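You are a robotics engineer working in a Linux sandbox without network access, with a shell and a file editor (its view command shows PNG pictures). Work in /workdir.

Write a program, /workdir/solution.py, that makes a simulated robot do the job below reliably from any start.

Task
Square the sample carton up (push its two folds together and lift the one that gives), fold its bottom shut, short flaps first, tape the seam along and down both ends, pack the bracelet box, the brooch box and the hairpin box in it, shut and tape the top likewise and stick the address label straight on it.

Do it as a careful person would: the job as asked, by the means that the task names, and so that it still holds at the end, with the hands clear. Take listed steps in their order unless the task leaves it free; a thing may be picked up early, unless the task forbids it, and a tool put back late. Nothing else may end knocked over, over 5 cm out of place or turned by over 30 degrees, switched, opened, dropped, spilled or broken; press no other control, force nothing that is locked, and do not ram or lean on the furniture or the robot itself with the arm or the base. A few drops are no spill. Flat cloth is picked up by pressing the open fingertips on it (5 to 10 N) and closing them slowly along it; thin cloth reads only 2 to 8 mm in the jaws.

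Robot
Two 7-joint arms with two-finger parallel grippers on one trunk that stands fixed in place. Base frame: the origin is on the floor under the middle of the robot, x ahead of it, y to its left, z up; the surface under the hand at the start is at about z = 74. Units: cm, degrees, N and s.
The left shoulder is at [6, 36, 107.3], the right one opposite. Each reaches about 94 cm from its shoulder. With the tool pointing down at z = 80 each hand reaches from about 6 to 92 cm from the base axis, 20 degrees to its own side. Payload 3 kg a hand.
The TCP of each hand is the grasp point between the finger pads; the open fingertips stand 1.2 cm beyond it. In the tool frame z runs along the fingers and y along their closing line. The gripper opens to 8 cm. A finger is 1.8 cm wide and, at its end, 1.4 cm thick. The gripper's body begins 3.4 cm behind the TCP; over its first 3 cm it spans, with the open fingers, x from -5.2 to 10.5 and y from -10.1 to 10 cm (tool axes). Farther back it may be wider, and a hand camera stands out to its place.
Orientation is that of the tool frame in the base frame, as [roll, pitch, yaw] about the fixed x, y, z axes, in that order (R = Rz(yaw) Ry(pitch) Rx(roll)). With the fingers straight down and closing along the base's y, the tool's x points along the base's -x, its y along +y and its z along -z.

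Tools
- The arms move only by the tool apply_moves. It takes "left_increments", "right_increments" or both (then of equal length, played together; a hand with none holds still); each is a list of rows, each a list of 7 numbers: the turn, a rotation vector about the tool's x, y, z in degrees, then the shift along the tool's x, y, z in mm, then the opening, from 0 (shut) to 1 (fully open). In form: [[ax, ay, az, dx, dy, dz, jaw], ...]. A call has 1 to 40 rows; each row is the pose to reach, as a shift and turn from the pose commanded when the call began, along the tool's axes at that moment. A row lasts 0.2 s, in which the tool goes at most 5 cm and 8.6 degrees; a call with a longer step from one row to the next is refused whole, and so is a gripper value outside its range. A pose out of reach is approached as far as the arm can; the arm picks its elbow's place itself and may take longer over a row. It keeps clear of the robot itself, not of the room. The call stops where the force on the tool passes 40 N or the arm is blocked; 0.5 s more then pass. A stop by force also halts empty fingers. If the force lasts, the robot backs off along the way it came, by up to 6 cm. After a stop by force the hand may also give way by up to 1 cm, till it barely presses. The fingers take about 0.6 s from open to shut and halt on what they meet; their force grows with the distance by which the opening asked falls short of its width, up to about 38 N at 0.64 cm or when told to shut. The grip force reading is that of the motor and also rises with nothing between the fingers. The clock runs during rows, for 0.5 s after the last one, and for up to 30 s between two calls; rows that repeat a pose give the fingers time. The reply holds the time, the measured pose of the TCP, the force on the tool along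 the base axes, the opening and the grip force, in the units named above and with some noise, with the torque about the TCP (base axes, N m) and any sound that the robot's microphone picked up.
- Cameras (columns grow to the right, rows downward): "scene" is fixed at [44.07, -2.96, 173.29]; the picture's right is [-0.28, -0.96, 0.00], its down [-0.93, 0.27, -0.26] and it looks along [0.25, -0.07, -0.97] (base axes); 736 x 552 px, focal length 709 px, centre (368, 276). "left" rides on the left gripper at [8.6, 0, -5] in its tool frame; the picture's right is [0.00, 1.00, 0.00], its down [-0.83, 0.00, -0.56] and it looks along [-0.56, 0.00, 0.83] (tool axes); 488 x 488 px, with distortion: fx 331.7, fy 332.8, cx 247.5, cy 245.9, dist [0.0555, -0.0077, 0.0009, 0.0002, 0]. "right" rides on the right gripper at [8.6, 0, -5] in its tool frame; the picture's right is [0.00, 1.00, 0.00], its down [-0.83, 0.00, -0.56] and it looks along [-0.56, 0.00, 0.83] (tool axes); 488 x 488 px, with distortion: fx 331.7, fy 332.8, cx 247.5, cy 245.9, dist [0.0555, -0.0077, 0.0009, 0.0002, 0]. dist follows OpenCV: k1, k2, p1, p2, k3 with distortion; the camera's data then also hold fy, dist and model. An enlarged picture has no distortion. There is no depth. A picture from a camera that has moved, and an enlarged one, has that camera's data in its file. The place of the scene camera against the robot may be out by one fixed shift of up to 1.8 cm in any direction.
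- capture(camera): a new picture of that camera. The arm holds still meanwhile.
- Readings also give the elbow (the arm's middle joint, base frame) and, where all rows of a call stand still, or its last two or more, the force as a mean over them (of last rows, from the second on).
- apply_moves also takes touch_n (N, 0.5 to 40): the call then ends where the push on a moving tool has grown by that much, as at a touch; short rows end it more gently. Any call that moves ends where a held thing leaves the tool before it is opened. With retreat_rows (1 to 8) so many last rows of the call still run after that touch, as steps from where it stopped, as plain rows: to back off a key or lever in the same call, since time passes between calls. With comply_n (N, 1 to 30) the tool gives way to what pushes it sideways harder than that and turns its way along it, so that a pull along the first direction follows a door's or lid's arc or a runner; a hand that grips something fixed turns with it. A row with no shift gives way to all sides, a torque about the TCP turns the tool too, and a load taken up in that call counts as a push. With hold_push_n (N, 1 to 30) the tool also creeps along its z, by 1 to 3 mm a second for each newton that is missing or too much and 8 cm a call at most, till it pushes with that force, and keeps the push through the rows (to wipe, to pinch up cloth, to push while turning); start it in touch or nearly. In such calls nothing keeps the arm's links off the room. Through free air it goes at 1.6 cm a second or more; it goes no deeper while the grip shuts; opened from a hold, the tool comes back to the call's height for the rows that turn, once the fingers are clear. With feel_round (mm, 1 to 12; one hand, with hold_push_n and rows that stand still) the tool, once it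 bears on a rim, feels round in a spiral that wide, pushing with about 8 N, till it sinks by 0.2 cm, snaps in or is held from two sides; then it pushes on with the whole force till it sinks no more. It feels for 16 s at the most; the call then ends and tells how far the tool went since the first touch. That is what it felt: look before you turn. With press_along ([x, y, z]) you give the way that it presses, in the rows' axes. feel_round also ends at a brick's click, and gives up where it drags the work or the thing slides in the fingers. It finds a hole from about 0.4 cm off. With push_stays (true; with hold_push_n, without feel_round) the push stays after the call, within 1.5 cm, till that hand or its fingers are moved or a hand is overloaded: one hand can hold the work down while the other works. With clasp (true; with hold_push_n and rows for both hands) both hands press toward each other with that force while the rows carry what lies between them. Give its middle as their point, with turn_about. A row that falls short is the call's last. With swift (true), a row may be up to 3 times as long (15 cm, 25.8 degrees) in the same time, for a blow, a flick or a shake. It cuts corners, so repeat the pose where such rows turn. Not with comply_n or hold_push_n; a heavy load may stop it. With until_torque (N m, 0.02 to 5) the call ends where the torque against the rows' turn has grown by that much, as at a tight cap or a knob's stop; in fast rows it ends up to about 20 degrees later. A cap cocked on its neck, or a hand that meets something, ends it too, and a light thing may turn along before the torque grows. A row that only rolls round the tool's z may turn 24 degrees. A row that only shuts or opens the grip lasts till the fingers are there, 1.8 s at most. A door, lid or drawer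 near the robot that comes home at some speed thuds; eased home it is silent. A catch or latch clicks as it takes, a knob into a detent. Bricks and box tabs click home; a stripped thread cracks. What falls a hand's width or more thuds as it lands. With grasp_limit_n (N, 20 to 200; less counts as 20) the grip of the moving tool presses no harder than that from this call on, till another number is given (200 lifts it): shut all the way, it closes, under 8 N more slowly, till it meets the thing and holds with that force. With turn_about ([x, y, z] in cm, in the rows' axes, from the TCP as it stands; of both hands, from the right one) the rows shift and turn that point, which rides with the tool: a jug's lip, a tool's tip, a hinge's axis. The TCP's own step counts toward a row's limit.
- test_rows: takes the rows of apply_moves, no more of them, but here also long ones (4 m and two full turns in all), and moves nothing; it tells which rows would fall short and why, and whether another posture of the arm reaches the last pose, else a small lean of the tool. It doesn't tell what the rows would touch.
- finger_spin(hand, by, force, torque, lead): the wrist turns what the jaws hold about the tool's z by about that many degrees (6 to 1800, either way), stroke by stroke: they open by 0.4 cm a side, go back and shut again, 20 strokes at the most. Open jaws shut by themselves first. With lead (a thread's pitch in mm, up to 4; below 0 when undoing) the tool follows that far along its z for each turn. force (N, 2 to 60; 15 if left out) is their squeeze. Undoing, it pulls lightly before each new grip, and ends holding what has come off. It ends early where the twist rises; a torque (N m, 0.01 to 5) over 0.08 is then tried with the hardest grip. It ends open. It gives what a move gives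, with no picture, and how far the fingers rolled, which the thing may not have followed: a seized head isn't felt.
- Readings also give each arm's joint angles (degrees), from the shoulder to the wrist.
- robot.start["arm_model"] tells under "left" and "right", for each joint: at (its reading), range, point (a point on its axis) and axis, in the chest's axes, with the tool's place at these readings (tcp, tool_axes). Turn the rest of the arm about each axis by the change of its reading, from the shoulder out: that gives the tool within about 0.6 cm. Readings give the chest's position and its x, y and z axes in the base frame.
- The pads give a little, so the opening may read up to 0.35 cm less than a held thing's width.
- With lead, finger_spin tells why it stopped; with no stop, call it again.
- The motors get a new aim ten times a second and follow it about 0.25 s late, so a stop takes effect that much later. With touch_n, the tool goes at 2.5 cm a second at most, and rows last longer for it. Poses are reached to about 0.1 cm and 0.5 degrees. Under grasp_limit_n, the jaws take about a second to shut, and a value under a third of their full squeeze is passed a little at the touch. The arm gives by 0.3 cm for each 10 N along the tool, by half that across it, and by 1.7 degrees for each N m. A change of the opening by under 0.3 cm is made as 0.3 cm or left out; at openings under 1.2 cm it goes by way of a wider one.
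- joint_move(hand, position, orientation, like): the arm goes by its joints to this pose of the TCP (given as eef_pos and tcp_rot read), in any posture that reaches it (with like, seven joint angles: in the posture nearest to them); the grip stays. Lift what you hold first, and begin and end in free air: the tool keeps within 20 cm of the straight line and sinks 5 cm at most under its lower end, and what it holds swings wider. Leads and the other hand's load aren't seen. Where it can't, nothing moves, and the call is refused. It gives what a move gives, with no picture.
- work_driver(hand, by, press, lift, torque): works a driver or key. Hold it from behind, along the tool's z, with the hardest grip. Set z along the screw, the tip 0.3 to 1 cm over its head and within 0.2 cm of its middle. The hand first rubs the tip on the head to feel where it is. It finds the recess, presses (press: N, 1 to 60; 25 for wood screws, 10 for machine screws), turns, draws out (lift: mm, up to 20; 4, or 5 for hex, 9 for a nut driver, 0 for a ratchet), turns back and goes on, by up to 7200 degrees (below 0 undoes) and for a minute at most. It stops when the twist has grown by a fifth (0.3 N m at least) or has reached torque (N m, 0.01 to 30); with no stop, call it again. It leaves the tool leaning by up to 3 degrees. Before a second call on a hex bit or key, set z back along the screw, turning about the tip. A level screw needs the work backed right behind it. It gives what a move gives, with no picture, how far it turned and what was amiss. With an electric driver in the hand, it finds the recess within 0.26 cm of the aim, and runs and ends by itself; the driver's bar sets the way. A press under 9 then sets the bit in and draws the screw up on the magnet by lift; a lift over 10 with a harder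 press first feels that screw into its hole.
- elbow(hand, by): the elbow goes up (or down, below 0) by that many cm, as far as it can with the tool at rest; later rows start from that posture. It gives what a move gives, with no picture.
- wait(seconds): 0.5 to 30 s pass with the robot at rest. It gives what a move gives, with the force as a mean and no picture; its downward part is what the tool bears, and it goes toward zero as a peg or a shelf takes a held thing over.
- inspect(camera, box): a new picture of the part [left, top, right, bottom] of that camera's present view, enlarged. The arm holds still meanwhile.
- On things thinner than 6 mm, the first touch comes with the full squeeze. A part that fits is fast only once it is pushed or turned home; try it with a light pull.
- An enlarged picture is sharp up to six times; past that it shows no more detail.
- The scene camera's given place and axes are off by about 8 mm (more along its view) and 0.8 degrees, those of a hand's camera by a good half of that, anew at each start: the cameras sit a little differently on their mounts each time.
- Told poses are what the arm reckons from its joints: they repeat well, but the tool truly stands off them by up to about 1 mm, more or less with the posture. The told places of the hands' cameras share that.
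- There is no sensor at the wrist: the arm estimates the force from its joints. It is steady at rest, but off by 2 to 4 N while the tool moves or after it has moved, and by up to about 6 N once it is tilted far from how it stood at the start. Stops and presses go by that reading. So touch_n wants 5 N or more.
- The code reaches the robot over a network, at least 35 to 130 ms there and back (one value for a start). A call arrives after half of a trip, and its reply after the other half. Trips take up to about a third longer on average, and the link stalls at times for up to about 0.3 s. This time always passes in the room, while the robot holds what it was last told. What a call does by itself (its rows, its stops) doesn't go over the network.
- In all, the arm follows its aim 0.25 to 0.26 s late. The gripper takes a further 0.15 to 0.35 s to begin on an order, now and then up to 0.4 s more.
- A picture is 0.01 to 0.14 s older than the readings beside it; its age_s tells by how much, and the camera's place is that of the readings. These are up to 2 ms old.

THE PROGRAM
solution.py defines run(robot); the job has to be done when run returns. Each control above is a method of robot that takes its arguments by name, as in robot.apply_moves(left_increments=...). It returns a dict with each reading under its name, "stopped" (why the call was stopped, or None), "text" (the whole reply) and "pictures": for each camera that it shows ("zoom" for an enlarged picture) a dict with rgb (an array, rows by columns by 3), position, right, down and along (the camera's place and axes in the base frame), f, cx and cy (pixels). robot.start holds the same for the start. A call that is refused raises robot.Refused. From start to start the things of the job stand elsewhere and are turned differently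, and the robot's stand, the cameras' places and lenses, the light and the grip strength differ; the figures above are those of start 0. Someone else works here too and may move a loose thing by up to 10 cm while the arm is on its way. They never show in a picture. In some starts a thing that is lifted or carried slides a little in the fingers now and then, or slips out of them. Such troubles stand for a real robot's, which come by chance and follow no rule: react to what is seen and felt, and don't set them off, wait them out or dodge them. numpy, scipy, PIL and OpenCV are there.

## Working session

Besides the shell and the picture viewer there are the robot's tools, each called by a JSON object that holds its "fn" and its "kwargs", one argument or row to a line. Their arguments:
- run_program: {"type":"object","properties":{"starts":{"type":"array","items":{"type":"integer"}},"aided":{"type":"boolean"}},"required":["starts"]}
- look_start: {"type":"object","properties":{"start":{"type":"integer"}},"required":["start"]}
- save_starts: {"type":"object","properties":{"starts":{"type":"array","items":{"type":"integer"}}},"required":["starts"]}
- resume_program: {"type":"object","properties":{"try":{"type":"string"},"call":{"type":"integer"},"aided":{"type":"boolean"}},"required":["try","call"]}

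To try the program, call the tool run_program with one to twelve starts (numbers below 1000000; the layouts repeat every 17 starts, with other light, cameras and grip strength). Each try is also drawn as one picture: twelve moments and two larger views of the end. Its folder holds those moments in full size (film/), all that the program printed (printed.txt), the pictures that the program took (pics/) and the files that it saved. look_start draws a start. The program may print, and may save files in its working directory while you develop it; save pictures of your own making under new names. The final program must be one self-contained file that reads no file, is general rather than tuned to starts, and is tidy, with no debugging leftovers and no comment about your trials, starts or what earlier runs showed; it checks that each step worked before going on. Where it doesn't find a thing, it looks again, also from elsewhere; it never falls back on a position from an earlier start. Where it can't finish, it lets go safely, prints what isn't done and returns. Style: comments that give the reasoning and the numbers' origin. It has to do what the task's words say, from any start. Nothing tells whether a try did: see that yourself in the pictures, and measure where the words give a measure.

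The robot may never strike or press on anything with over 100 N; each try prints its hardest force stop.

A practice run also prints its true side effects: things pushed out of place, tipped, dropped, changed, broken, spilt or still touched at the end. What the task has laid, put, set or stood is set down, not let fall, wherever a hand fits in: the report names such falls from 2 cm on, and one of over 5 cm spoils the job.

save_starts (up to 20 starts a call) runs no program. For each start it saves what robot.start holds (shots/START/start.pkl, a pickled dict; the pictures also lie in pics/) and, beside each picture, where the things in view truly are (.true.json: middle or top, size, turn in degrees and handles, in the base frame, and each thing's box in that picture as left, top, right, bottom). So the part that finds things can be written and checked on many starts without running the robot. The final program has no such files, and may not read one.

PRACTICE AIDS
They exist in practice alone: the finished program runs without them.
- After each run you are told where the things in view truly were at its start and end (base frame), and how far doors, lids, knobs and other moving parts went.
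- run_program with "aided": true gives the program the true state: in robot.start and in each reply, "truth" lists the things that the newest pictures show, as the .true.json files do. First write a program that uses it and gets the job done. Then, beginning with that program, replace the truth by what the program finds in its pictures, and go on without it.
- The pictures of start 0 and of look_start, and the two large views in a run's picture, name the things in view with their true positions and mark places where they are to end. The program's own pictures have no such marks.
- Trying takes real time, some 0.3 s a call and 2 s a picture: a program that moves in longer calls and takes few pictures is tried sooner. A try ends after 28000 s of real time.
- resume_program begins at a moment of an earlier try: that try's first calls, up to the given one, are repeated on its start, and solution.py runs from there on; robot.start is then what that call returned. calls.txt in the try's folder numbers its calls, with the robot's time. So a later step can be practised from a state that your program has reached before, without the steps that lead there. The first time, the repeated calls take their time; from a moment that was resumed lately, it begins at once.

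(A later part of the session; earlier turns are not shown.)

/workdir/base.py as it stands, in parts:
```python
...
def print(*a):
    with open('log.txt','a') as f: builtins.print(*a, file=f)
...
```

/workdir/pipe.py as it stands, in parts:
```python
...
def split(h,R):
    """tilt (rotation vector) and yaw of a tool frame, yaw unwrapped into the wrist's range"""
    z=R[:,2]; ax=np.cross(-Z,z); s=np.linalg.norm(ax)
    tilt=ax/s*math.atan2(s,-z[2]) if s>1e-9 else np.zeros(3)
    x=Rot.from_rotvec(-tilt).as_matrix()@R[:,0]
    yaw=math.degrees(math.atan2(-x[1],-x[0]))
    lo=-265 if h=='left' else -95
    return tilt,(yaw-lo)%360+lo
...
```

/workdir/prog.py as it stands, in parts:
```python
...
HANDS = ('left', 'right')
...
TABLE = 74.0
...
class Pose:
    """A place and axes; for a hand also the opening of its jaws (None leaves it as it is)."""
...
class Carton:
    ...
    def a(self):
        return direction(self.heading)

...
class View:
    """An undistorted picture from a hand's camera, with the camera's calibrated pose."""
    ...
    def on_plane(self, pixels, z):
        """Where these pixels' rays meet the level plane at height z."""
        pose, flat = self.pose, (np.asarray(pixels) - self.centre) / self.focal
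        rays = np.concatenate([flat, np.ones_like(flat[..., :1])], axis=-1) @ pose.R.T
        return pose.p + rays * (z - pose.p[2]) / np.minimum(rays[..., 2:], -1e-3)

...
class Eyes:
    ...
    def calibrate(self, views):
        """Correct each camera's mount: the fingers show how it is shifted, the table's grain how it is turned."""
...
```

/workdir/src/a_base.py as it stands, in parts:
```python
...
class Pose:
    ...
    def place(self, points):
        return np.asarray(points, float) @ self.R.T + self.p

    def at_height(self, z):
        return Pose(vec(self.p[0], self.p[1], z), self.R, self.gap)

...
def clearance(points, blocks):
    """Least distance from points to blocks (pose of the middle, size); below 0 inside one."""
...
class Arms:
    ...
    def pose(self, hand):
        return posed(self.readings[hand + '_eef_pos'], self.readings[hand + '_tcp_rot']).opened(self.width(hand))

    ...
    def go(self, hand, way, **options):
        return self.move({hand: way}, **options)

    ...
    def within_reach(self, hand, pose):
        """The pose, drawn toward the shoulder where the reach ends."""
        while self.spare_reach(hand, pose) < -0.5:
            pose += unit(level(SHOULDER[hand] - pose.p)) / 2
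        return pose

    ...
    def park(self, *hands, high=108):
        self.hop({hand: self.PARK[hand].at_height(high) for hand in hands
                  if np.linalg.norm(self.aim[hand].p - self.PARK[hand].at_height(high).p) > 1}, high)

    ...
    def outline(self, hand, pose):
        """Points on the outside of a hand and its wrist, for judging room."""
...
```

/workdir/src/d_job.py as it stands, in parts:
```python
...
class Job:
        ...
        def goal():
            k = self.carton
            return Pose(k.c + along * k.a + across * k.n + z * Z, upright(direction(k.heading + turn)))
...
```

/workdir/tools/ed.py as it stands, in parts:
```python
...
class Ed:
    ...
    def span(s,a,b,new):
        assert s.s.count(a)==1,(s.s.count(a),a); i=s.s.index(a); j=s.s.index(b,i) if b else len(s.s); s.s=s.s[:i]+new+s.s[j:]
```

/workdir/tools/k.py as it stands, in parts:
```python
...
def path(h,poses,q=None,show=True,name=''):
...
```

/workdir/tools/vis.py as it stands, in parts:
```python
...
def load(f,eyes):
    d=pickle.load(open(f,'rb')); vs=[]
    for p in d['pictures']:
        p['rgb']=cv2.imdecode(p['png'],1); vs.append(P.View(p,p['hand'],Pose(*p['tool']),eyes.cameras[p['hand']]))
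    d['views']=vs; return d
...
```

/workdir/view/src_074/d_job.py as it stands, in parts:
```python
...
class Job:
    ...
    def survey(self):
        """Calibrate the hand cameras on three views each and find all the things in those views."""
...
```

```bash
cd /workdir; awk '/^STEP 14/,0' runs/122_start150/log.txt | grep -E "^==|^STEP|carton|!!|exp|out of reach" | cut -c1-150 | head -70
```

```text
STEP 14 tape_seam call 285
== away
   carton upr [54.4 -15.1] h-59.6 sk93 l96 r95 n-78 f-70 err[0.0 -0.1] 0.4 e0.50 c0.00 
#  moved sample carton [61.2 -10.6 79.0] y-60 (#295) -> [52.3 -21.0 79.0] y-35 t90
   carton upr [47.8 -27.8] h-35.4 sk93 l96 r95 n-78 f-70 err[-0.0 -0.0] -0.4 e0.49 c0.00 true 96 95
STEP 15 slide_carton call 304
   carton upr [47.8 -27.8] h-35.6 sk93 l96 r95 n-78 f-70 err[-0.1 -0.0] -0.6 e0.48 c0.00 
#  moved sample carton [52.2 -20.9 79.0] y-35 (#314) -> [61.8 -10.7 79.0] y-60 t90
   carton upr [54.9 -14.8] h-60.1 sk93 l97 r95 n-78 f-70 err[-0.0 0.1] -0.1 e0.48 c0.00 true 97 95
STEP 16 tape_seam call 323
   carton upr [54.6 -14.9] h-59.8 sk93 l97 r95 n90 f40 err[0.1 -0.0] 0.2 e0.36 c0.00 
   carton upr [54.6 -15.0] h-59.6 sk93 l97 r95 n90 f90 err[0.2 -0.1] 0.4 e0.52 c0.00 
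   carton upr [54.2 -14.1] h-59.9 sk93 l97 r95 n31 f35 err[-0.0 -0.1] 0.1 e0.47 c0.00 true 31 35
   carton upr [54.2 -14.1] h-59.9 sk93 l97 r95 n31 f35 err[-0.0 -0.1] 0.1 e0.48 c0.00 true 31 35
== away
   carton upr [54.3 -14.1] h-59.9 sk93 l97 r95 n31 f35 err[0.0 -0.0] 0.1 e0.47 c0.00 
#  moved sample carton [62.0 -9.3 79.0] y-61 (#382) -> [71.8 -23.3 79.0] y-90 t90
   carton upr [63.5 -23.5] h-87.7 sk93 l98 r96 n31 f35 err[0.0 0.0] 0.3 e0.43 c0.00 true 97 95
STEP 17 slide_carton call 391
   carton upr [63.5 -23.6] h-87.7 sk93 l98 r96 n31 f35 err[0.1 0.0] 0.3 e0.42 c0.00 
#  moved sample carton [72.4 -23.0 79.0] y-89 (#401) -> [62.8 -10.4 79.0] y-61 t90
   carton upr [56.0 -14.5] h-61.3 sk93 l97 r96 n31 f35 err[-0.0 -0.1] -0.3 e0.39 c0.00 true 97 95
STEP 18 tape_seam call 410
STEP 19 tape_seam call 410
   carton upr [56.5 -14.3] h-60.7 sk93 l97 r96 n90 f40 err[0.1 0.1] 0.3 e0.42 c0.00 
   carton upr [56.5 -14.4] h-60.8 sk93 l97 r96 n90 f90 err[0.2 0.0] 0.2 e0.55 c0.00 
STEP 20 check_tape call 474
   carton upr [56.6 -14.3] h-60.5 sk93 l97 r96 n90 f90 err[0.1 -0.0] 0.5 e0.32 c0.00 
STEP 21 stick_label call 480
== away
   carton upr [56.6 -14.3] h-60.5 sk93 l97 r96 n90 f90 err[0.1 -0.0] 0.5 e0.33 c0.00 
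#  moved sample carton [63.1 -10.2 79.0] y-61 (#492) -> [52.3 -21.4 79.0] y-35 t90
   carton upr [48.1 -27.9] h-35.0 sk93 l97 r96 n90 f90 err[-0.1 0.0] 0.0 e0.29 c0.00 
== back
   carton upr [48.1 -28.0] h-34.9 sk93 l97 r96 n90 f90 err[-0.0 -0.0] 0.1 e0.30 c0.00 
#  moved sample carton [52.3 -21.5 79.0] y-35 (#511) -> [61.2 -10.8 79.0] y-60 t90
   carton upr [54.8 -15.0] h-59.5 sk93 l97 r96 n90 f90 err[0.1 -0.0] 0.5 e0.32 c0.00 
```

```bash
cd /workdir; for r in runs/1[01]*_start*; do [ -f $r/log.txt ] && grep -h -A2 "a [LR].*held thing left" $r/log.txt | grep -E "held thing left|moved" | grep -v SETBACK | sed "s|^|$(basename $r) |; s|(left hand): the held.*||; s|(right hand): the held.*||" | cut -c1-150; done | tail -70
```

```text
100_start105 #341 a L[50.0 -5.5 82.0] F[3 -1 -1] w3.9 R[61.0 -24.1 81.6] F[-2 4 1] w2.5 in row 3 
100_start106 #158 a R[57.8 -52.5 91.3] F[0 0 1] w0.0/18 in row 16 
100_start106 #  moved blue tape gun [60.2 -51.1 87.9] y14 (#157) -> [57.6 -51.3 76.9] y-58 t0
100_start106 #308 a L[66.5 30.1 85.7] F[1 -2 1] w2.1 in row 4 
104_start123 #218 a R[57.2 -53.3 90.3] F[-1 0 -1] w0.0/18 in row 18 
104_start123 #  moved blue tape gun [58.9 -55.8 89.4] y-102 (#217) -> [55.0 -56.0 76.9] y-16 t0
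104_start125 #300 a L[49.9 -5.4 81.9] F[1 -3 -0] w2.7 R[60.7 -24.2 81.6] F[-2 0 2] w2.6 in row 3 
104_start130 #23 a L[70.5 0.3 81.4] F[-0 2 0] w4.4 in row 4 
104_start130 #78 a L[63.2 3.6 79.9] F[-1 2 1] w4.6 in row 7 
104_start130 #  moved brooch box [62.7 -3.0 75.8] y94 (#77) -> [63.1 1.4 75.8] y114 t0
104_start130 #406 a R[58.2 -59.9 89.3] F[2 1 -2] w0.0/25 in row 11 
104_start130 #  moved blue tape gun [78.2 -59.4 81.3] y-15 (#405) -> [61.0 -62.4 76.9] y-19 t0
112_start123 #341 a L[70.5 38.0 87.9] F[-1 -2 -2] w4.2 in row 5 
112_start123 #  moved brooch box [67.9 38.0 75.8] y-90 (#340) -> [71.5 38.8 75.8] y-87 t0
113_start133 #264 a L[53.4 11.9 84.8] F[2 -0 -3] w4.5 in row 4 
113_start139 #37 a L[69.2 8.9 79.9] F[0 -0 0] w4.6 in row 13 
113_start139 #  moved brooch box [63.6 -8.8 75.8] y127 (#36) -> [67.6 4.6 75.8] y109 t0
113_start139 #251 a R[66.7 -73.3 81.5] F[-1 1 -1] w0.0/28 in row 6 
113_start139 #  moved blue tape gun [60.3 -65.5 87.9] y11 (#250) -> [70.4 -74.2 76.9] y26 t0
113_start144 #44 a L[51.6 3.3 79.3] F[1 -0 -1] w3.8 in row 5 
113_start144 #277 a R[61.7 -46.3 95.8] F[0 1 1] w0.0/22 in row 7 
113_start144 #  moved blue tape gun [59.0 -55.6 89.6] y-102 (#276) -> [59.1 -40.2 76.9] y-106 t0
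116_start140 #330 a R[65.1 -53.6 81.2] F[-0 0 -1] w0.0/31 in row 3 
118_start145 #523 a L[44.9 28.1 88.2] F[-0 -1 -1] w4.4 in row 6 
118_start145 #  moved bracelet box [44.0 28.0 75.6] y-90 (#522) -> [45.6 28.3 75.6] y-101 t0
118_start147 #32 a R[76.3 1.3 85.5] F[0 1 1] w4.2 in row 6 
118_start147 #317 a L[64.9 4.1 92.8] F[0 -0 -2] w3.7 in row 30 
118_start147 #  moved hairpin box [73.9 14.4 75.5] y-169 (#316) -> [63.0 6.9 75.5] y48 t0
118_start148 #258 a L[43.3 18.9 96.8] F[0 -1 0] w3.8 in row 15 
118_start148 #  moved hairpin box [44.1 26.0 75.5] y-90 (#257) -> [45.5 20.0 75.5] y-96 t0
118_start148 #403 a R[61.1 -46.9 95.8] F[-2 -0 1] w0.0/32 in row 13 
118_start148 #  moved blue tape gun [66.4 -36.0 101.3] y149 (#402) -> [72.8 -37.0 79.2] y-117 t91
118_start149 #347 a L[73.2 21.9 87.2] F[-0 -2 -0] w4.3 in row 5 
118_start155 #23 a L[67.5 -3.2 80.6] F[2 -1 -0] w4.4 in row 5 
118_start155 #233 a R[65.0 -31.6 110.1] F[2 4 -0] w0.0/29 in row 6 
118_start155 #607 a L[41.0 22.1 88.8] F[-2 -0 -0] w4.5 in row 6 
118_start155 #  moved bracelet box [39.7 22.0 75.6] y90 (#606) -> [41.6 21.3 75.6] y97 t0
```

```bash
cd /workdir && PYTHONPATH=tools python3 - <<'E'
from ed import Ed
with Ed('a_base') as f:
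    f.span('''        swept = [np.vstack''','''    def park(self''','''        points = np.vstack([part - pose.p[2] * Z for pose in way
                            for part in (pose.place(load), self.outline(hand, pose))])
        z = max(way[0].p[2], goal.p[2])
        while clearance(points + z * Z, blocks) < 1.5 and z < 125:
            z += 1
        self.go(hand, [self.within_reach(hand, pose.at_height(z)) for pose in way], step=2.5, settle=1)

''')
E
python3 -c "import dev"; diff view/src_117/a_base.py src/a_base.py; cat src/c_eyes.py
```

```text
# ---------------------------------------------------------------- pictures

@dataclass
class Camera:
    """What is learnt about a hand's camera: its mount's error, in its own axes, and the table's tint as it sees it."""
    mount: Pose = field(default_factory=lambda: lying_at((0, 0, 0), 0))
    wood: np.ndarray = field(default_factory=lambda: vec(0.17, -0.3))


class View:
    """An undistorted picture from a hand's camera, with the camera's calibrated pose."""

    def __init__(self, picture, hand, tool_pose, camera):
        self.hand, self.tool, self.camera = hand, tool_pose, camera
        self.focal, self.centre = vec(picture['f'], picture.get('fy', picture['f'])), vec(picture['cx'], picture['cy'])
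        K = np.array([[self.focal[0], 0, self.centre[0]], [0, self.focal[1], self.centre[1]], [0, 0, 1]])
        self.size = picture['rgb'].shape[1::-1]
        maps = cv2.initUndistortRectifyMap(K, vec(*picture.get('dist', [0] * 5)), None, K, self.size, cv2.CV_32FC1)
        self.rgb = cv2.remap(picture['rgb'], *maps, cv2.INTER_CUBIC, borderMode=cv2.BORDER_REPLICATE).astype(np.float32)
        axes = Rotation.from_matrix(np.column_stack([picture[axis] for axis in ('right', 'down', 'along')]))
        self.told = Pose(vec(*picture['position']), axes.as_matrix())
        # Pixels that show the room, and not the picture's rim or the hand's own fingers.
        usable = cv2.remap(np.ones(self.size[::-1], np.uint8), *maps, cv2.INTER_NEAREST)
        self.filled = cv2.erode(usable, np.ones((5, 5)), borderValue=0).astype(np.float32)
        for side in (-1, 1):
            finger = [(x, side * (tool_pose.gap / 2 + y), z) for x in (-1.1, 1.1)
                      for y, z in ((-0.1, 1.3), (1.6, 1.3), (0, -4.5), (3.4, -4.5))]
            cv2.fillConvexPoly(usable, cv2.convexHull(self.project(tool_pose.place(finger)).astype(np.int32)), 0)
        self.usable = cv2.erode(usable, np.ones((9, 9)), borderValue=0).astype(np.float32)
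        red, green, blue = np.log(self.rgb + 8).transpose(2, 0, 1)
        self.shades = np.dstack([(red + green + blue) / 3, red - green, blue - green])
        self.cue_maps = {}

    @property
    def pose(self):
        return self.told @ self.camera.mount

    def of_fingers(self):
        """The same picture with the fingers in it, from the camera's told place in the tool's axes."""
        view = copy.copy(self)
        view.told, view.camera, view.usable, view.cue_maps = self.tool.inverse() @ self.told, Camera(), self.filled, {}
        return view

    def colours(self):
        """For each pixel, the nearest colour of the palette."""
        tint = cv2.GaussianBlur(self.shades, (0, 0), 1)[..., 1:] - self.camera.wood
        return np.argmin([((tint - colour) ** 2) @ (1, 0.4) for colour in PALETTE.values()], axis=0)

    def shows(self, colour):
        shown = self.colours == list(PALETTE).index(colour)
        if colour == 'white':       # the grey floor has the same tint, but is darker than the table
            shown &= self.shades[..., 0] > np.median(self.shades[..., 0])
        return shown.astype(np.float32)

    def cues(self, blur, colour):
        """For each pixel its edge, as a vector at twice the angle of the edge's normal, and the share of a colour.

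        Twice the angle makes an edge count the same whichever side is the darker. The vector is nearly
        1 long on the crest of any clear edge, so that no single strong edge outweighs the rest.
        """
        if (blur, colour) not in self.cue_maps:
            smooth = cv2.GaussianBlur(self.shades, (0, 0), blur) * np.float32([1, 2, 1.3])
            dx, dy = (cv2.Sobel(smooth, -1, *way) * (blur / 8) for way in ((1, 0), (0, 1)))
            edge = np.dstack([(dx * dx - dy * dy).sum(axis=2), 2 * (dx * dy).sum(axis=2)])
            strength = np.sqrt(np.linalg.norm(edge, axis=2)) + 1e-6
            crest = cv2.dilate(strength, np.ones((2 * round(1.5 * blur) + 1,) * 2))
            cues = np.dstack([edge / (strength * (crest + 0.04))[..., None],
                              cv2.GaussianBlur(self.shows(colour), (0, 0), blur)])
            self.cue_maps[blur, colour] = cues * self.usable[..., None]
        return self.cue_maps[blur, colour]

    def project(self, points):
        pose = self.pose
        local = (points - pose.p) @ pose.R
        return local[..., :2] / np.maximum(local[..., 2:], 0.5) * self.focal + self.centre

    def on_plane(self, pixels, z):
        """Where these pixels' rays meet the level plane at height z."""
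        pose, flat = self.pose, (np.asarray(pixels) - self.centre) / self.focal
        rays = np.concatenate([flat, np.ones_like(flat[..., :1])], axis=-1) @ pose.R.T
        return pose.p + rays * (z - pose.p[2]) / np.minimum(rays[..., 2:], -1e-3)

    @staticmethod
    def read(image, pixels):
        """An image's values at pixels given in an array of rows by columns."""
        return cv2.remap(image, np.clip(pixels, -9, 9999).astype(np.float32), None, cv2.INTER_LINEAR)

    def sees(self, pixels):
        return self.read(self.usable, pixels) > 0.5


class Plan:
    """A level grid over the table, onto which views are laid."""

    def __init__(self, z, step, low=(15, -110), high=(115, 60)):
        x, y = np.meshgrid(np.arange(low[0], high[0], step), np.arange(low[1], high[1], step), indexing='ij')
        self.points, self.step = np.dstack([x, y, np.full_like(x, z)]), step

    def lay(self, view, image, farthest=75):
        """The image on this grid, and where the view covers it."""
        pixels = view.project(self.points)
        near = np.linalg.norm(self.points - view.pose.p, axis=2) < farthest
        return view.read(image, pixels), view.sees(pixels) & near


class Overlay:
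    """A shape laid over views. It scores how well the shape would fit them with slightly other parameters."""

    def __init__(self, views, shape_of, values, blur):
        def points_of(shape):
            return np.vstack([np.mean(shape.strokes(), axis=0), shape.spots])
        self.values, shape = values, shape_of(values)
        points, (starts, ends) = points_of(shape), shape.strokes()
        # The points at the present values, then how they move with each parameter.
        motion = np.array([points] + [(points_of(shape_of(values + step)) - points) / 0.1
                                      for step in 0.1 * np.eye(len(values))])
        self.layers, self.length = [], 1e-6
        for view in views:
            pose = view.pose
            seen = view.sees(view.project(points)[None])[0] & ~shape.hides(points, pose.p)
            if seen.sum() < 5:
                continue
            du, dv = (view.project(ends) - view.project(starts)).T
            length = np.hypot(du, dv) + 1e-9
            weights = np.zeros((len(points), 3))
            weights[:len(starts), :2] = np.column_stack([dv * dv - du * du, -2 * du * dv]) / length[:, None]
            self.length += length[seen[:len(starts)]].sum()
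            weights[len(starts):, 2] = 0.5 * length[seen[:len(starts)]].sum() / max(len(shape.spots), 1)
            local = motion[:, seen] @ pose.R
            local[0] -= pose.p @ pose.R
            pixels = max(1.0, round(blur * view.focal[0] / np.median(local[0, :, 2])))
            self.layers.append((view, view.cues(pixels, shape.colour), np.float32(local), np.float32(weights[seen])))

    def scores(self, trials):
        """For each trial: the length in pixels that lies on the pictures' edges, and the like for the colour."""
        offsets = np.column_stack([np.ones(len(trials)), trials - self.values]).astype(np.float32)
        total = np.zeros((len(trials), 3))
        for view, cues, local, weights in self.layers:
            at = np.tensordot(offsets, local, 1)
            pixels = at[..., :2] / np.maximum(at[..., 2:], 0.5) * np.float32(view.focal) + np.float32(view.centre)
            total += np.einsum('tpc,pc->tc', view.read(cues, pixels), weights)
        return np.column_stack([total[:, 0] + total[:, 1], total[:, 2]])


@dataclass
class Fit:
    values: np.ndarray
    score: float
    edges: float        # the share of the shape's visible edges that the pictures bear out
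    colour: float       # the share of its spots that have its colour


def fit(views, shape_of, starts, spread, keep=4, blurs=(0.6, 0.25, 0.08)):
    """The parameters, within `spread` of one of the starts, at which a shape fits the views best.

    Trials strewn over blurred pictures give a few candidates; each is then narrowed down on ever sharper ones.
    """
    random, spread = np.random.default_rng(0), np.asarray(spread, float)
    candidates = []
    for start in starts:
        overlay = Overlay(views, shape_of, np.asarray(start, float), blurs[0])
        # Things are mostly where they were expected, so half of the trials stay near the start.
        reach = np.repeat([1, 0.25], 3000 // max(2, len(starts)))[:, None] * spread
        trials = start + reach * random.uniform(-1, 1, reach.shape)
        candidates += zip(overlay.scores(trials).sum(axis=1), trials)
    candidates, fits = [values for _, values in sorted(candidates, key=lambda c: -c[0])], []
    while candidates and len(fits) < keep:
        values = candidates[0]
        candidates = [other for other in candidates[:200] if np.abs((other - values) / spread).max() > 0.3]
        for blur in blurs:
            overlay = Overlay(views, shape_of, values, blur)
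            # A step moves the shape's points by about as much as the pictures are blurred.
            levers = [np.linalg.norm(local[1:], axis=2).max(axis=1) for *_, local, _ in overlay.layers]
            lever = np.max(levers or [1], axis=0)
            scatter = np.diag(np.minimum((blur + 0.1) / (lever + 1e-6), spread / 2) ** 2) * 2
            for _ in range(7):
                trials = random.multivariate_normal(values, scatter, 120)
                best = trials[np.argsort(-overlay.scores(trials).sum(axis=1))[:15]]
                scatter = 0.4 * scatter + 0.6 * (best - values).T @ (best - values) / len(best)
                values = best.mean(axis=0)
        overlay = Overlay(views, shape_of, values, 0.08)
        (edges, colour), length = overlay.scores(values[None])[0], overlay.length
        fits.append(Fit(values, edges + colour - 0.15 * length, edges / length, 2 * colour / length))
    return max(fits, key=lambda f: f.score)


class Eyes:
    def __init__(self, arms):
        self.arms = arms
        self.cameras = {hand: Camera() for hand in HANDS}
        self.table = None       # the convex hull of what has been seen of it

    def look(self, *hands):
        arms = self.arms
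        return [View(arms.call('capture', camera=hand)['pictures'][hand], hand, arms.pose(hand), self.cameras[hand])
                for hand in hands]

    # ------------------------------------------------------------ calibration

    def learn_wood(self, views):
        """Before the robot lie mostly bare table and the flat carton. Wood is the tint that explains most of both."""
        plan = Plan(TABLE, 2, (42, -75), (78, 18))
        for hand, camera in self.cameras.items():
            laid = [plan.lay(view, cv2.blur(view.shades, (15, 15))) for view in views if view.hand == hand]
            tints = np.vstack([shades[seen][:, 1:] for shades, seen in laid])
            wood, card = ((np.abs(tints - tints[:, None] - PALETTE[colour]) < slack).all(axis=2)
                          for colour, slack in (('wood', (0.015, 0.04)), ('card', (0.04, 0.09))))
            camera.wood = tints[wood[(wood.sum(axis=1) + 0.6 * card.sum(axis=1)).argmax()]].mean(axis=0)

    def grain_matches(self, views, reach):
        """Pairs of pixels in two views that show the same spot of the table's grain."""
        plan, half = Plan(TABLE, 0.15), 16
        far = half + round(reach / plan.step)
        laid = []
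        for view in views:
            shades, seen = plan.lay(view, view.shades, 60)
            grain = cv2.GaussianBlur(shades[..., 0], (0, 0), 0.8) - cv2.GaussianBlur(shades[..., 0], (0, 0), 5)
            # Only bare wood is at the table's height. The flat carton is redder by 0.09 or more.
            bare = (np.abs(cv2.blur(shades, (12, 12))[..., 1:] - view.camera.wood) < (0.05, 0.15)).all(axis=2)
            laid.append((view, grain, cv2.erode((seen & bare).astype(np.uint8), np.ones((2 * half + 5,) * 2))))
        matches = []
        for (one, grain, seen), (two, other, also) in itertools.combinations(laid, 2):
            pairs = []
            for i, j in np.argwhere((seen & also)[far:-far:16, far:-far:16]) * 16 + far:
                likeness = cv2.matchTemplate(other[i - far:i + far + 1, j - far:j + far + 1],
                                             grain[i - half:i + half + 1, j - half:j + half + 1], cv2.TM_CCOEFF_NORMED)
                _, best, _, (col, row) = cv2.minMaxLoc(likeness)
                if best > 0.7 and 0 < min(row, col) and max(row, col) < len(likeness) - 1:
                    peak = [at + (c - a) / (2 * (2 * b - a - c) + 1e-9) for at, (a, b, c) in (
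                        (row, likeness[row - 1:row + 2, col]), (col, likeness[row, col - 1:col + 2]))]
                    pairs.append((plan.points[i, j], plan.points[i, j] + vec(*peak, far - half) * plan.step
                                  - (far - half) * plan.step))
            if pairs:
                here, there = np.swapaxes(pairs, 0, 1)
                matches.append((one, one.project(here), two, two.project(there)))
        return matches

    def calibrate(self, views):
        """Correct each camera's mount: the fingers show how it is shifted, the table's grain how it is turned."""
        tcp = {}        # in the camera's axes: where the TCP should be, and where the picture has it
        for hand in HANDS:
            own = [view.of_fingers() for view in views if view.hand == hand]
            # Their edges are only 0.5 cm apart, and would run together in the usual blur.
            found = fit(own, lambda p: FINGERS.at(lying_at(p, 0)), [0 * X], (1.3, 1, 1.5), 12, (0.15, 0.08))
            shift = self.accept(f'the {hand} gripper', found, 0.4)
            tcp[hand] = own[0].told.inverse().place([0 * X, shift])

        def misfit(turns):
            for hand, turn in zip(HANDS, turns.reshape(2, 3)):
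                R = Rotation.from_rotvec(turn, degrees=True).as_matrix()
                self.cameras[hand].mount = Pose(tcp[hand][0] - R @ tcp[hand][1], R)
            gaps = [(one.on_plane(here, TABLE) - two.on_plane(there, TABLE))[:, :2]
                    for one, here, two, there in matches]
            return np.concatenate(gaps + [0.05 * turns.reshape(3, 2)]).ravel()
        turns, matches = np.zeros(6), []
        misfit(turns)
        self.learn_wood(views)
        # A degree on either mount adds up to 2 cm on the table.
        for reach, scale in ((2.1, 0.3), (0.8, 0.06)):
            matches = self.grain_matches(views, reach)
            turns = least_squares(misfit, turns, loss='cauchy', f_scale=scale).x
        misfit(turns)
        for hand in HANDS:
            agreeing = sum((np.linalg.norm(one.on_plane(here, TABLE) - two.on_plane(there, TABLE), axis=1) < 0.25).sum()
                           for one, here, two, there in matches if hand in (one.hand, two.hand))
            if agreeing < 40:
                raise Snag(f'the {hand} camera could not be calibrated on the table')

    # ------------------------------------------------------------ finding things

    @staticmethod
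    def shares(views, colour, z):
        """A plan at height z and, on it, the share of the views that show this colour."""
        plan = Plan(z, 0.5, (20, -100), (108, 55))
        shown, seen = np.swapaxes([plan.lay(view, view.shows(colour), 90) for view in views], 0, 1)
        return plan, (shown * seen).sum(axis=0) / np.maximum(seen.sum(axis=0), min(2, len(views)))

    def find_table(self, views):
        """The table is the largest area of wood, with the carton on it."""
        (plan, wood), (_, card) = (self.shares(views, colour, TABLE) for colour in ('wood', 'card'))
        parts, _ = ndimage.label(ndimage.binary_opening(ndimage.gaussian_filter(wood + card, 1) > 0.6, iterations=4))
        top = plan.points[parts == np.bincount(parts[parts > 0]).argmax()][:, :2]
        self.table = ConvexHull(np.vstack([top, self.table.points[self.table.vertices]]) if self.table else top)

    def margin(self, points):
        """How far each point is from the nearest edge of the table; below 0 beyond it."""
        edges = self.table.equations
        return -(points[..., :2] @ edges[:, :2].T + edges[:, 2]).max(axis=-1)

    def accept(self, what, found, edges, colour=-1.0):
        if found.edges < edges or found.colour < colour:
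            raise Snag(f'{what} is not to be seen')
        return found.values

    def likeliest(self, what, views, shape_of, searches):
        """Of what the searches find, the one whose edges the views bear out best."""
        def support(candidate):
            overlay = Overlay(views, lambda values: shape_of(candidate), np.zeros(1), 0.08)
            return overlay.scores(np.zeros((1, 1)))[0, 0] / overlay.length
        found = []
        for search in searches:
            with contextlib.suppress(Snag):
                found.append(search())
        if not found:
            raise Snag(f'{what} is not to be seen')
        return max(found, key=support)

    def locate(self, what, views, shape, z, guess=None, mark=0 * X, period=360, least=(0.3, 0.25)):
        """The pose of a shape that lies level at height z. The search starts from patches of its colour.

        `mark` is the middle of the largest such patch in the shape's axes. Where a thing really lies, it has
        about 1.5 times the `least` shares of edges and colour; elsewhere the edges come to 0.1.
        """
        plan, share = self.shares(views, shape.colour, z + shape.spots[0, 2])
        density = ndimage.gaussian_filter(share, 5) - ndimage.gaussian_filter(share, 16)    # no wide areas
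        density *= np.where(self.margin(plan.points) > -6, 1, 0.2)      # the room has all colours
        starts = []
        if guess:
            starts.append((*guess.place(mark)[:2], guess.heading))
            density *= np.linalg.norm(plan.points[..., :2] - starts[0][:2], axis=2) < 18
        for _ in range(1 if guess else 4):
            seed = plan.points.reshape(-1, 3)[density.argmax()]
            density *= np.linalg.norm(plan.points - seed, axis=2) > 12
            # From near by, too little of a long thing shows to tell its ends apart.
            headings = guess.heading + np.arange(-60, 91, 30) if guess else range(0, period, 30)
            starts += [(*seed[:2], heading) for heading in headings]

        def pose_of(values):
            return lying_at((*values[:2], z), values[2]) @ lying_at(-level(mark), 0)
        found = fit(views, lambda values: shape.at(pose_of(values)), starts, (4, 4, 18))
        pose = pose_of(self.accept(what, found, *least))
        return lying_at(pose.p, guess.heading + wrap(pose.heading - guess.heading, period)) if guess else pose

    def box(self, name, views, guess=None):
        return self.locate(f'the {name} box', views, box_shape(name), TABLE + BOXES[name][2] / 2, guess, period=180)

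    def fallen_box(self, name, views):
        """After a fall a box may also stand on a long side, with its lid facing either way."""
        side = Pose(0 * X, turned(X, 90))
        return self.likeliest(f'the {name} box', views, box_shape(name).at, [
            lambda: self.box(name, views),
            lambda: self.locate('the box', views, box_shape(name, True).at(side), TABLE + BOXES[name][1] / 2) @ side])

    def gun(self, views, guess=None):
        """The gun's pose. It lies on its plate, or as high and as tilted as the guess."""
        guess_pose = guess or lying_at(GUN_LEVEL * Z, 0)
        tilt = Pose(0 * X, turned(Z, -guess_pose.heading) @ guess_pose.R)
        mark = ROLL if on_its_plate(guess_pose) else 0 * X
        return self.locate('the tape gun', views, GUN.at(tilt), guess_pose.p[2], guess and guess @ tilt.inverse(),
                           tilt.place(mark), least=(0.4, 0.12)) @ tilt

    def rough_guns(self, views):
        """Three poses that put the gun's handle on blue in the views, and its roll and roller on tape."""
        def evidence(*colours):
            # Bare wood rules a point out; behind anything else it may be hidden.
            images = [cv2.GaussianBlur(1.3 * sum(map(view.shows, colours)) - 0.7 * view.shows('wood') - 0.3, (0, 0), 2)
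                      * view.usable for view in views]
            return lambda points: sum(view.read(image, view.project(points)) for view, image in zip(views, images))
        blue, tape = evidence('blue'), evidence('blue', 'tape')
        grid = np.vstack([Plan(z, 1.5).points for z in np.arange(TABLE + 1.5, TABLE + 28, 1.5)])
        # The higher a point, the fewer views see it and the likelier it is a blue thing far off in the room.
        likely = blue(grid) - 9 * (self.margin(grid) < -4) - 0.03 * grid[..., 2]
        model = np.vstack([np.linspace(-5 * X, 5 * X, 5), ring(ROLL, 4)[:-1:4], ROLLER])
        random = np.random.default_rng(0)
        for _ in range(3):
            seed = grid.reshape(-1, 3)[likely.argmax()]
            likely[np.linalg.norm(grid - seed, axis=2) < 9] = -99
            p, R = seed + 3 * random.normal(size=(15000, 3)), Rotation.from_quat(random.normal(size=(15000, 4)))
            for spread in (1.5, 1, 0.7, 0.4, 0.2):
                points = p[:, None] + model @ R.inv().as_matrix()
                scores = (blue(points[:, :5]).mean(axis=1) + tape(points[:, 5:]).mean(axis=1)
                          - 9 * (points[..., 2].min(axis=1) < TABLE))
                best = np.repeat(np.argsort(-scores)[:100], 50)
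                shift, turn = spread * random.normal(size=(2, len(best), 3))
                p, R = p[best] + shift, R[best] * Rotation.from_rotvec(turn * (0.3, 0.08, 0.08))
            yield Pose(p[0], R[0].as_matrix())

    def fallen_gun(self, views):
        """After a fall the gun may rest in any way, also on or against another thing."""
        return self.likeliest('the tape gun', views, GUN.at, [lambda: self.gun(views), lambda: self.tumbled_gun(views)])

    def tumbled_gun(self, views):
        """Colours tell where handle and roll are; the edges settle how it is turned about the line between them."""
        spindle = lying_at(ROLL, heading_of(ROLL))

        def pose_of(values):
            return posed(values[:3], values[3:]) @ spindle.inverse()

        def refined(rough):
            starts = [(*rough.p, roll, *rough.angles[1:]) for roll in range(0, 360, 30)]
            return fit(views, lambda values: GUN.at(pose_of(values)), starts, (3, 3, 3, 18, 15, 15), keep=6)
        found = max((refined(pose @ spindle) for pose in self.rough_guns(views)), key=lambda found: found.score)
        # A score of 500 takes two views; in a single one the room can mimic the gun.
        gun = pose_of(self.accept('the tape gun', found, 0.33 if found.score > 500 else 1))
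        return lying_at(gun.at_height(GUN_LEVEL).p, gun.heading) if on_its_plate(gun) else gun

    def label(self, views, guess=None):
        return self.locate('the label', views, FED_LABEL, TABLE + FEEDER[2], guess, least=(0.35, 0.3))

    def leaflet(self, views):
        """It stands at the back of the table and faces the robot."""
        def pose_of(values):
            return lying_at((*values[:2], TABLE), values[2])
        starts = list(itertools.product(range(78, 103, 8), range(-48, 1, 8), (-10, 10)))
        found = fit(views, lambda values: LEAFLET.at(pose_of(values)), starts, (4, 4, 10), keep=8)
        return pose_of(self.accept('the leaflet', found, 0.15))

    def stuck_label(self, views, guess):
        return self.locate('the label on the carton', views, BARE_LABEL, guess.p[2], guess, period=180)

    def lying_carton(self, views, skew):
        k = Carton(0 * X, 0, skew=skew)
        shape = k.shape().at(lying_at(-TABLE * Z, 0))
        pose = self.locate('the carton', views, shape, TABLE, mark=7.5 * X, least=(0.2, 0.05))
        return replace(k, c=level(pose.p), heading=pose.heading)

    def stray_carton(self, views, guess, loose, swing):
        """A standing carton that may be anywhere. The search starts where most views show its browns."""
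        (plan, *_), shares = zip(*(self.shares(views, colour, TABLE + 5) for colour in ('card', 'print', 'tape')))
        density = ndimage.gaussian_filter(sum(shares) * (self.margin(plan.points) > 0), 10, mode='constant')
        x, y, _ = plan.points.reshape(-1, 3)[density.argmax()]

        def carton_of(values):
            return replace(guess, c=vec(*values[:2], 0), heading=values[2])
        found = fit(views, lambda values: carton_of(values).shape(),
                    [(x, y, guess.heading + off) for off in range(-90, 90, 30)], (6, 6, 15))
        return self.carton(views, carton_of(found.values), loose, swing)

    def carton(self, views, guess, loose=(), swing=30):
        """Measure the carton's place, and then, together with it, each loose angle up to `swing` off the guess."""
        k = guess
        for name in (None, *loose):
            def carton_of(values):
                moved = replace(k, c=vec(*values[:2], 0), heading=values[2])
                if name == 'skew':
                    return replace(moved, skew=values[3])
                return moved.folded(**{name: values[3]}) if name else moved
            place = (*k.c[:2], k.heading)
            if name:
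                angle, slack, least, most = (k.skew, 2, 2, 110) if name == 'skew' else (k.flaps[name], 0.3, -100, 130)
                angles = np.unique(np.clip(angle + np.arange(-swing, swing + 1, 15), least, most))
                starts = [(*place, start) for start in angles]
                found = fit(views, lambda values: carton_of(values).shape(), starts, (slack, slack, 2 * slack, 9))
            else:
                found = fit(views, lambda values: carton_of(values).shape(), [place], (11, 11, 15))
            k = carton_of(found.values)
        # Many of the carton's edges are flat joints that hardly show: a true fit comes to 0.25 to 0.45.
        self.accept('the carton', found, 0.17)
        return k

    def shows_inside(self, name, views, k):
        """Whether a box is in the open carton. A lid has 40 square cm; a third of that must show."""
        plan, share = self.shares(views, name, TABLE + 5)
        inside = (np.abs((plan.points - k.c) @ np.column_stack([k.a, k.n])) < (LONG / 2, WIDE / 2)).all(axis=2)
        return share[inside].sum() * plan.step ** 2 > 13

    @staticmethod
    def tape_gaps(views, k):
        """Where tape is lacking, judged in each hand's view of its own half of the carton.

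        Tape is redder and less blue than the card beside it. In the shade of an end wall that is still
        worth 0.3 or more by the weights below, while bare card stays under 0.1.
        """
        def tan(view, line, across):
            points = np.array(line)[:, None] + across[:, None] * direction(k.heading + k.skew)
            return np.median(view.read(view.shades, view.project(points)), axis=1) @ (0, 5, -1)
        gaps, middle, beside = [], np.linspace(-1.5, 1.5, 9), np.r_[np.linspace(-6, -3.5, 5), np.linspace(3.5, 6, 5)]
        for view in views:
            out = -k.inward(view.hand)
            top = k.c + (k.rim + CARD / 2) * Z
            for part, line in (('on the seam', [top + s * out for s in (1, 5, 9)]),
                               (f'on the {view.hand} end', [top + 11.36 * out - z * Z for z in (1.5, 2.5, 3.5)])):
                if min(tan(view, line, middle) - tan(view, line, beside)) < 0.18:
                    gaps.append(part)
        return gaps

    def gun_turn(self, view, hand):
        """How far the held gun has turned in the jaws. Only the other hand's camera, facing the nose, tells that."""
        found = fit([view], lambda values: GUN_NOSE.at(hand @ gun_grip(0, values[0]).inverse()), [(0,)], (10,))
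        return self.accept("the gun's nose", found, 0.35)[0]

    def gun_slide(self, view, turn):
        """How far the held gun has slid along itself, seen from the hand that holds it."""
        found = fit([view], lambda values: GUN.at(view.tool @ gun_grip(values[0], turn).inverse()), [(0,)], (2.5,))
        return self.accept('the gun in the hand', found, 0.3)[0]
```

```bash
cd /workdir && cat tools/vis.py | head -50; ls runs/118_start156/looks | head -5; cat > tools/t_cal.py <<'E'
import sys,glob,pickle; sys.path.insert(0,'/workdir'); sys.path.insert(0,'/workdir/tools')
import dev, prog as P
from prog import *
from multiprocessing import Pool
def one(f):
    d=pickle.load(open(f,'rb')); e=Eyes(None); views=[]
    for p in d['pictures']:
        p=dict(p); p['rgb']=cv2.imdecode(p['png'],1); views.append(View(p,p['hand'],Pose(*p['tool']),e.cameras[p['hand']]))
    keep=[]; gm=e.grain_matches
    def g(*a): keep[:]=gm(*a); return list(keep)
    e.grain_matches=g
    try: e.calibrate(views); r='ok'
    except Snag as s: r=str(s)
    ag=[sum((np.linalg.norm(a.on_plane(h,TABLE)-b.on_plane(t,TABLE),axis=1)<.25).sum() for a,h,b,t in keep if hand in (a.hand,b.hand)) for hand in HANDS]
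    clip=[np.mean([(v.rgb[...,0]>250).mean() for v in views if v.hand==h]) for h in HANDS]
    return f.split('/')[1],f[-15:-11],ag,np.round(clip,2),[np.round(e.cameras[h].wood,2) for h in HANDS],r
if __name__=='__main__':
    fs=sorted(sum([glob.glob(f'runs/{p}_start*/looks/*survey.pkl') for p in sys.argv[1:]],[]))
    for r in Pool(8).map(one,fs): print(*r)
E
nproc; python3 tools/t_cal.py 104 113 118
```

```text
import sys,os,pickle,glob,time; sys.path.insert(0,'/workdir')
import dev
from prog import *
import prog as P
from builtins import print
fmt=dev.fmt
def load(f,eyes):
    d=pickle.load(open(f,'rb')); vs=[]
    for p in d['pictures']:
        p['rgb']=cv2.imdecode(p['png'],1); vs.append(P.View(p,p['hand'],Pose(*p['tool']),eyes.cameras[p['hand']]))
    d['views']=vs; return d
ALIAS={'069_start4':'067_start4','070_start4':'067_start4','073_start4':'067_start4'}
def eyes_for(run,fresh=False):
    run=ALIAS.get(run,run)
    while os.path.exists(f'/workdir/runs/{run}/parent'): run=open(f'/workdir/runs/{run}/parent').read()
    e=P.Eyes(None); f=f'/workdir/runs/{run}/cameras.pk'
    d=load(glob.glob(f'/workdir/runs/{run}/looks/*_survey.pkl')[0],e)
    if os.path.exists(f) and not fresh: [e.cameras[h].__dict__.update(c.__dict__) for h,c in pickle.load(open(f,'rb')).items()]
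    else: e.calibrate(d['views']); pickle.dump(e.cameras,open(f,'wb'))
    e.find_table(d['views']); return e,d
def sheet(ims,cols,name='m1',scale=1):
    ims=[np.clip(i,0,255).astype(np.uint8) for i in ims]; h=max(i.shape[0] for i in ims); w=max(i.shape[1] for i in ims)
    ims=[cv2.copyMakeBorder(i,0,h-i.shape[0],0,w-i.shape[1],cv2.BORDER_CONSTANT) for i in ims]
    while len(ims)%cols: ims.append(ims[0]*0)
    m=np.vstack([np.hstack(ims[i:i+cols]) for i in range(0,len(ims),cols)])
    cv2.imwrite(f'/workdir/view/{name}.jpg',cv2.resize(m,None,fx=scale,fy=scale,interpolation=cv2.INTER_AREA)[...,::-1],[1,90])

def draw(v,shape,colour=(0,255,255),im=None,s=2):
    im=cv2.resize(np.clip(v.rgb*1.2,0,255).astype(np.uint8),None,fx=s,fy=s,interpolation=cv2.INTER_CUBIC) if im is None else im
    a,b=shape.strokes(); ok=~shape.hides((a+b)/2,v.pose.p)
    for p in v.project((a+b)[ok]/2): cv2.circle(im,tuple(np.round(((p+.5)*s-.5)*8).astype(int).clip(-99999,99999).tolist()),10,colour,-1,cv2.LINE_AA,3)
    return im
0013_survey.pkl
0040_stock.pkl
0040_survey.pkl
0042_box.pkl
0044_box.pkl
2
104_start119 0013 [np.int64(170), np.int64(155)] [0.01 0.01] [array([ 0.17, -0.25], dtype=float32), array([ 0.17, -0.26], dtype=float32)] ok
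104_start120 0013 [np.int64(222), np.int64(95)] [0.   0.05] [array([ 0.21, -0.31], dtype=float32), array([ 0.2 , -0.32], dtype=float32)] ok
104_start121 0014 [np.int64(226), np.int64(231)] [0. 0.] [array([ 0.14, -0.28], dtype=float32), array([ 0.1 , -0.26], dtype=float32)] ok
104_start122 0013 [np.int64(212), np.int64(189)] [0. 0.] [array([ 0.12, -0.21], dtype=float32), array([ 0.07, -0.19], dtype=float32)] ok
104_start123 0014 [np.int64(17), np.int64(193)] [0.4  0.02] [array([ 0.03, -0.15], dtype=float32), array([ 0.15, -0.24], dtype=float32)] the left camera could not be calibrated on the table
104_start123 0041 [np.int64(390), np.int64(686)] [0.17 0.01] [array([ 0.1 , -0.17], dtype=float32), array([ 0.15, -0.22], dtype=float32)] ok
104_start124 0014 [np.int64(184), np.int64(157)] [0.   0.01] [array([ 0.11, -0.2 ], dtype=float32), array([ 0.2 , -0.27], dtype=float32)] ok
104_start125 0013 [np.int64(174), np.int64(150)] [0.08 0.  ] [array([ 0.17, -0.25], dtype=float32), array([ 0.14, -0.21], dtype=float32)] ok
104_start126 0013 [np.int64(279), np.int64(148)] [0. 0.] [array([ 0.1 , -0.22], dtype=float32), array([ 0.12, -0.23], dtype=float32)] ok
104_start127 0014 [np.int64(183), np.int64(142)] [0.03 0.05] [array([ 0.18, -0.23], dtype=float32), array([ 0.09, -0.19], dtype=float32)] ok
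104_start128 0013 [np.int64(191), np.int64(277)] [0. 0.] [array([ 0.15, -0.22], dtype=float32), array([ 0.12, -0.21], dtype=float32)] ok
104_start129 0013 [np.int64(308), np.int64(81)] [0.03 0.07] [array([ 0.14, -0.26], dtype=float32), array([ 0.12, -0.25], dtype=float32)] ok
104_start130 0013 [np.int64(211), np.int64(223)] [0. 0.] [array([ 0.14, -0.24], dtype=float32), array([ 0.12, -0.24], dtype=float32)] ok
113_start133 0013 [np.int64(196), np.int64(136)] [0.01 0.  ] [array([ 0.13, -0.22], dtype=float32), array([ 0.16, -0.25], dtype=float32)] ok
113_start134 0014 [np.int64(178), np.int64(235)] [0.08 0.01] [array([ 0.16, -0.28], dtype=float32), array([ 0.17, -0.29], dtype=float32)] ok
113_start135 0013 [np.int64(216), np.int64(69)] [0.01 0.  ] [array([ 0.18, -0.27], dtype=float32), array([ 0.21, -0.3 ], dtype=float32)] ok
113_start136 0014 [np.int64(168), np.int64(178)] [0.   0.01] [array([ 0.16, -0.24], dtype=float32), array([ 0.14, -0.23], dtype=float32)] ok
113_start137 0013 [np.int64(228), np.int64(159)] [0. 0.] [array([ 0.15, -0.23], dtype=float32), array([ 0.15, -0.25], dtype=float32)] ok
113_start138 0014 [np.int64(34), np.int64(127)] [0.16 0.17] [array([ 0.17, -0.26], dtype=float32), array([ 0.16, -0.29], dtype=float32)] the left camera could not be calibrated on the table
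113_start138 0041 [np.int64(606), np.int64(360)] [0.02 0.18] [array([ 0.17, -0.26], dtype=float32), array([ 0.16, -0.29], dtype=float32)] ok
113_start139 0014 [np.int64(134), np.int64(182)] [0.11 0.  ] [array([ 0.16, -0.28], dtype=float32), array([ 0.2 , -0.32], dtype=float32)] ok
113_start140 0014 [np.int64(174), np.int64(164)] [0. 0.] [array([ 0.18, -0.29], dtype=float32), array([ 0.17, -0.29], dtype=float32)] ok
113_start141 0013 [np.int64(182), np.int64(155)] [0.   0.01] [array([ 0.15, -0.26], dtype=float32), array([ 0.18, -0.27], dtype=float32)] ok
113_start142 0014 [np.int64(234), np.int64(145)] [0.02 0.  ] [array([ 0.23, -0.3 ], dtype=float32), array([ 0.14, -0.25], dtype=float32)] ok
113_start143 0013 [np.int64(283), np.int64(154)] [0. 0.] [array([ 0.17, -0.26], dtype=float32), array([ 0.17, -0.29], dtype=float32)] ok
113_start144 0013 [np.int64(176), np.int64(143)] [0.03 0.  ] [array([ 0.16, -0.28], dtype=float32), array([ 0.17, -0.25], dtype=float32)] ok
118_start145 0013 [np.int64(191), np.int64(277)] [0. 0.] [array([ 0.12, -0.2 ], dtype=float32), array([ 0.11, -0.2 ], dtype=float32)] ok
118_start146 0013 [np.int64(312), np.int64(88)] [0.01 0.  ] [array([ 0.17, -0.24], dtype=float32), array([ 0.12, -0.21], dtype=float32)] ok
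118_start147 0013 [np.int64(229), np.int64(190)] [0. 0.] [array([ 0.16, -0.26], dtype=float32), array([ 0.14, -0.25], dtype=float32)] ok
118_start148 0014 [np.int64(202), np.int64(182)] [0. 0.] [array([ 0.15, -0.26], dtype=float32), array([ 0.13, -0.23], dtype=float32)] ok
118_start149 0013 [np.int64(256), np.int64(220)] [0. 0.] [array([ 0.23, -0.28], dtype=float32), array([ 0.24, -0.3 ], dtype=float32)] ok
118_start150 0014 [np.int64(190), np.int64(117)] [0.01 0.  ] [array([ 0.16, -0.26], dtype=float32), array([ 0.19, -0.3 ], dtype=float32)] ok
118_start151 0013 [np.int64(184), np.int64(231)] [0. 0.] [array([ 0.13, -0.26], dtype=float32), array([ 0.08, -0.24], dtype=float32)] ok
118_start152 0014 [np.int64(205), np.int64(65)] [0. 0.] [array([ 0.15, -0.29], dtype=float32), array([ 0.12, -0.29], dtype=float32)] ok
118_start153 0013 [np.int64(157), np.int64(155)] [0.02 0.03] [array([ 0.19, -0.3 ], dtype=float32), array([ 0.2 , -0.32], dtype=float32)] ok
118_start154 0014 [np.int64(232), np.int64(157)] [0. 0.] [array([ 0.13, -0.25], dtype=float32), array([ 0.15, -0.25], dtype=float32)] ok
118_start155 0013 [np.int64(202), np.int64(250)] [0.06 0.  ] [array([ 0.19, -0.29], dtype=float32), array([ 0.13, -0.24], dtype=float32)] ok
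118_start156 0013 [np.int64(19), np.int64(130)] [0.24 0.11] [array([ 0.2, -0.3], dtype=float32), array([ 0.17, -0.28], dtype=float32)] the left camera could not be calibrated on the table
118_start156 0040 [np.int64(390), np.int64(230)] [0.16 0.07] [array([ 0.19, -0.29], dtype=float32), array([ 0.16, -0.28], dtype=float32)] ok
```

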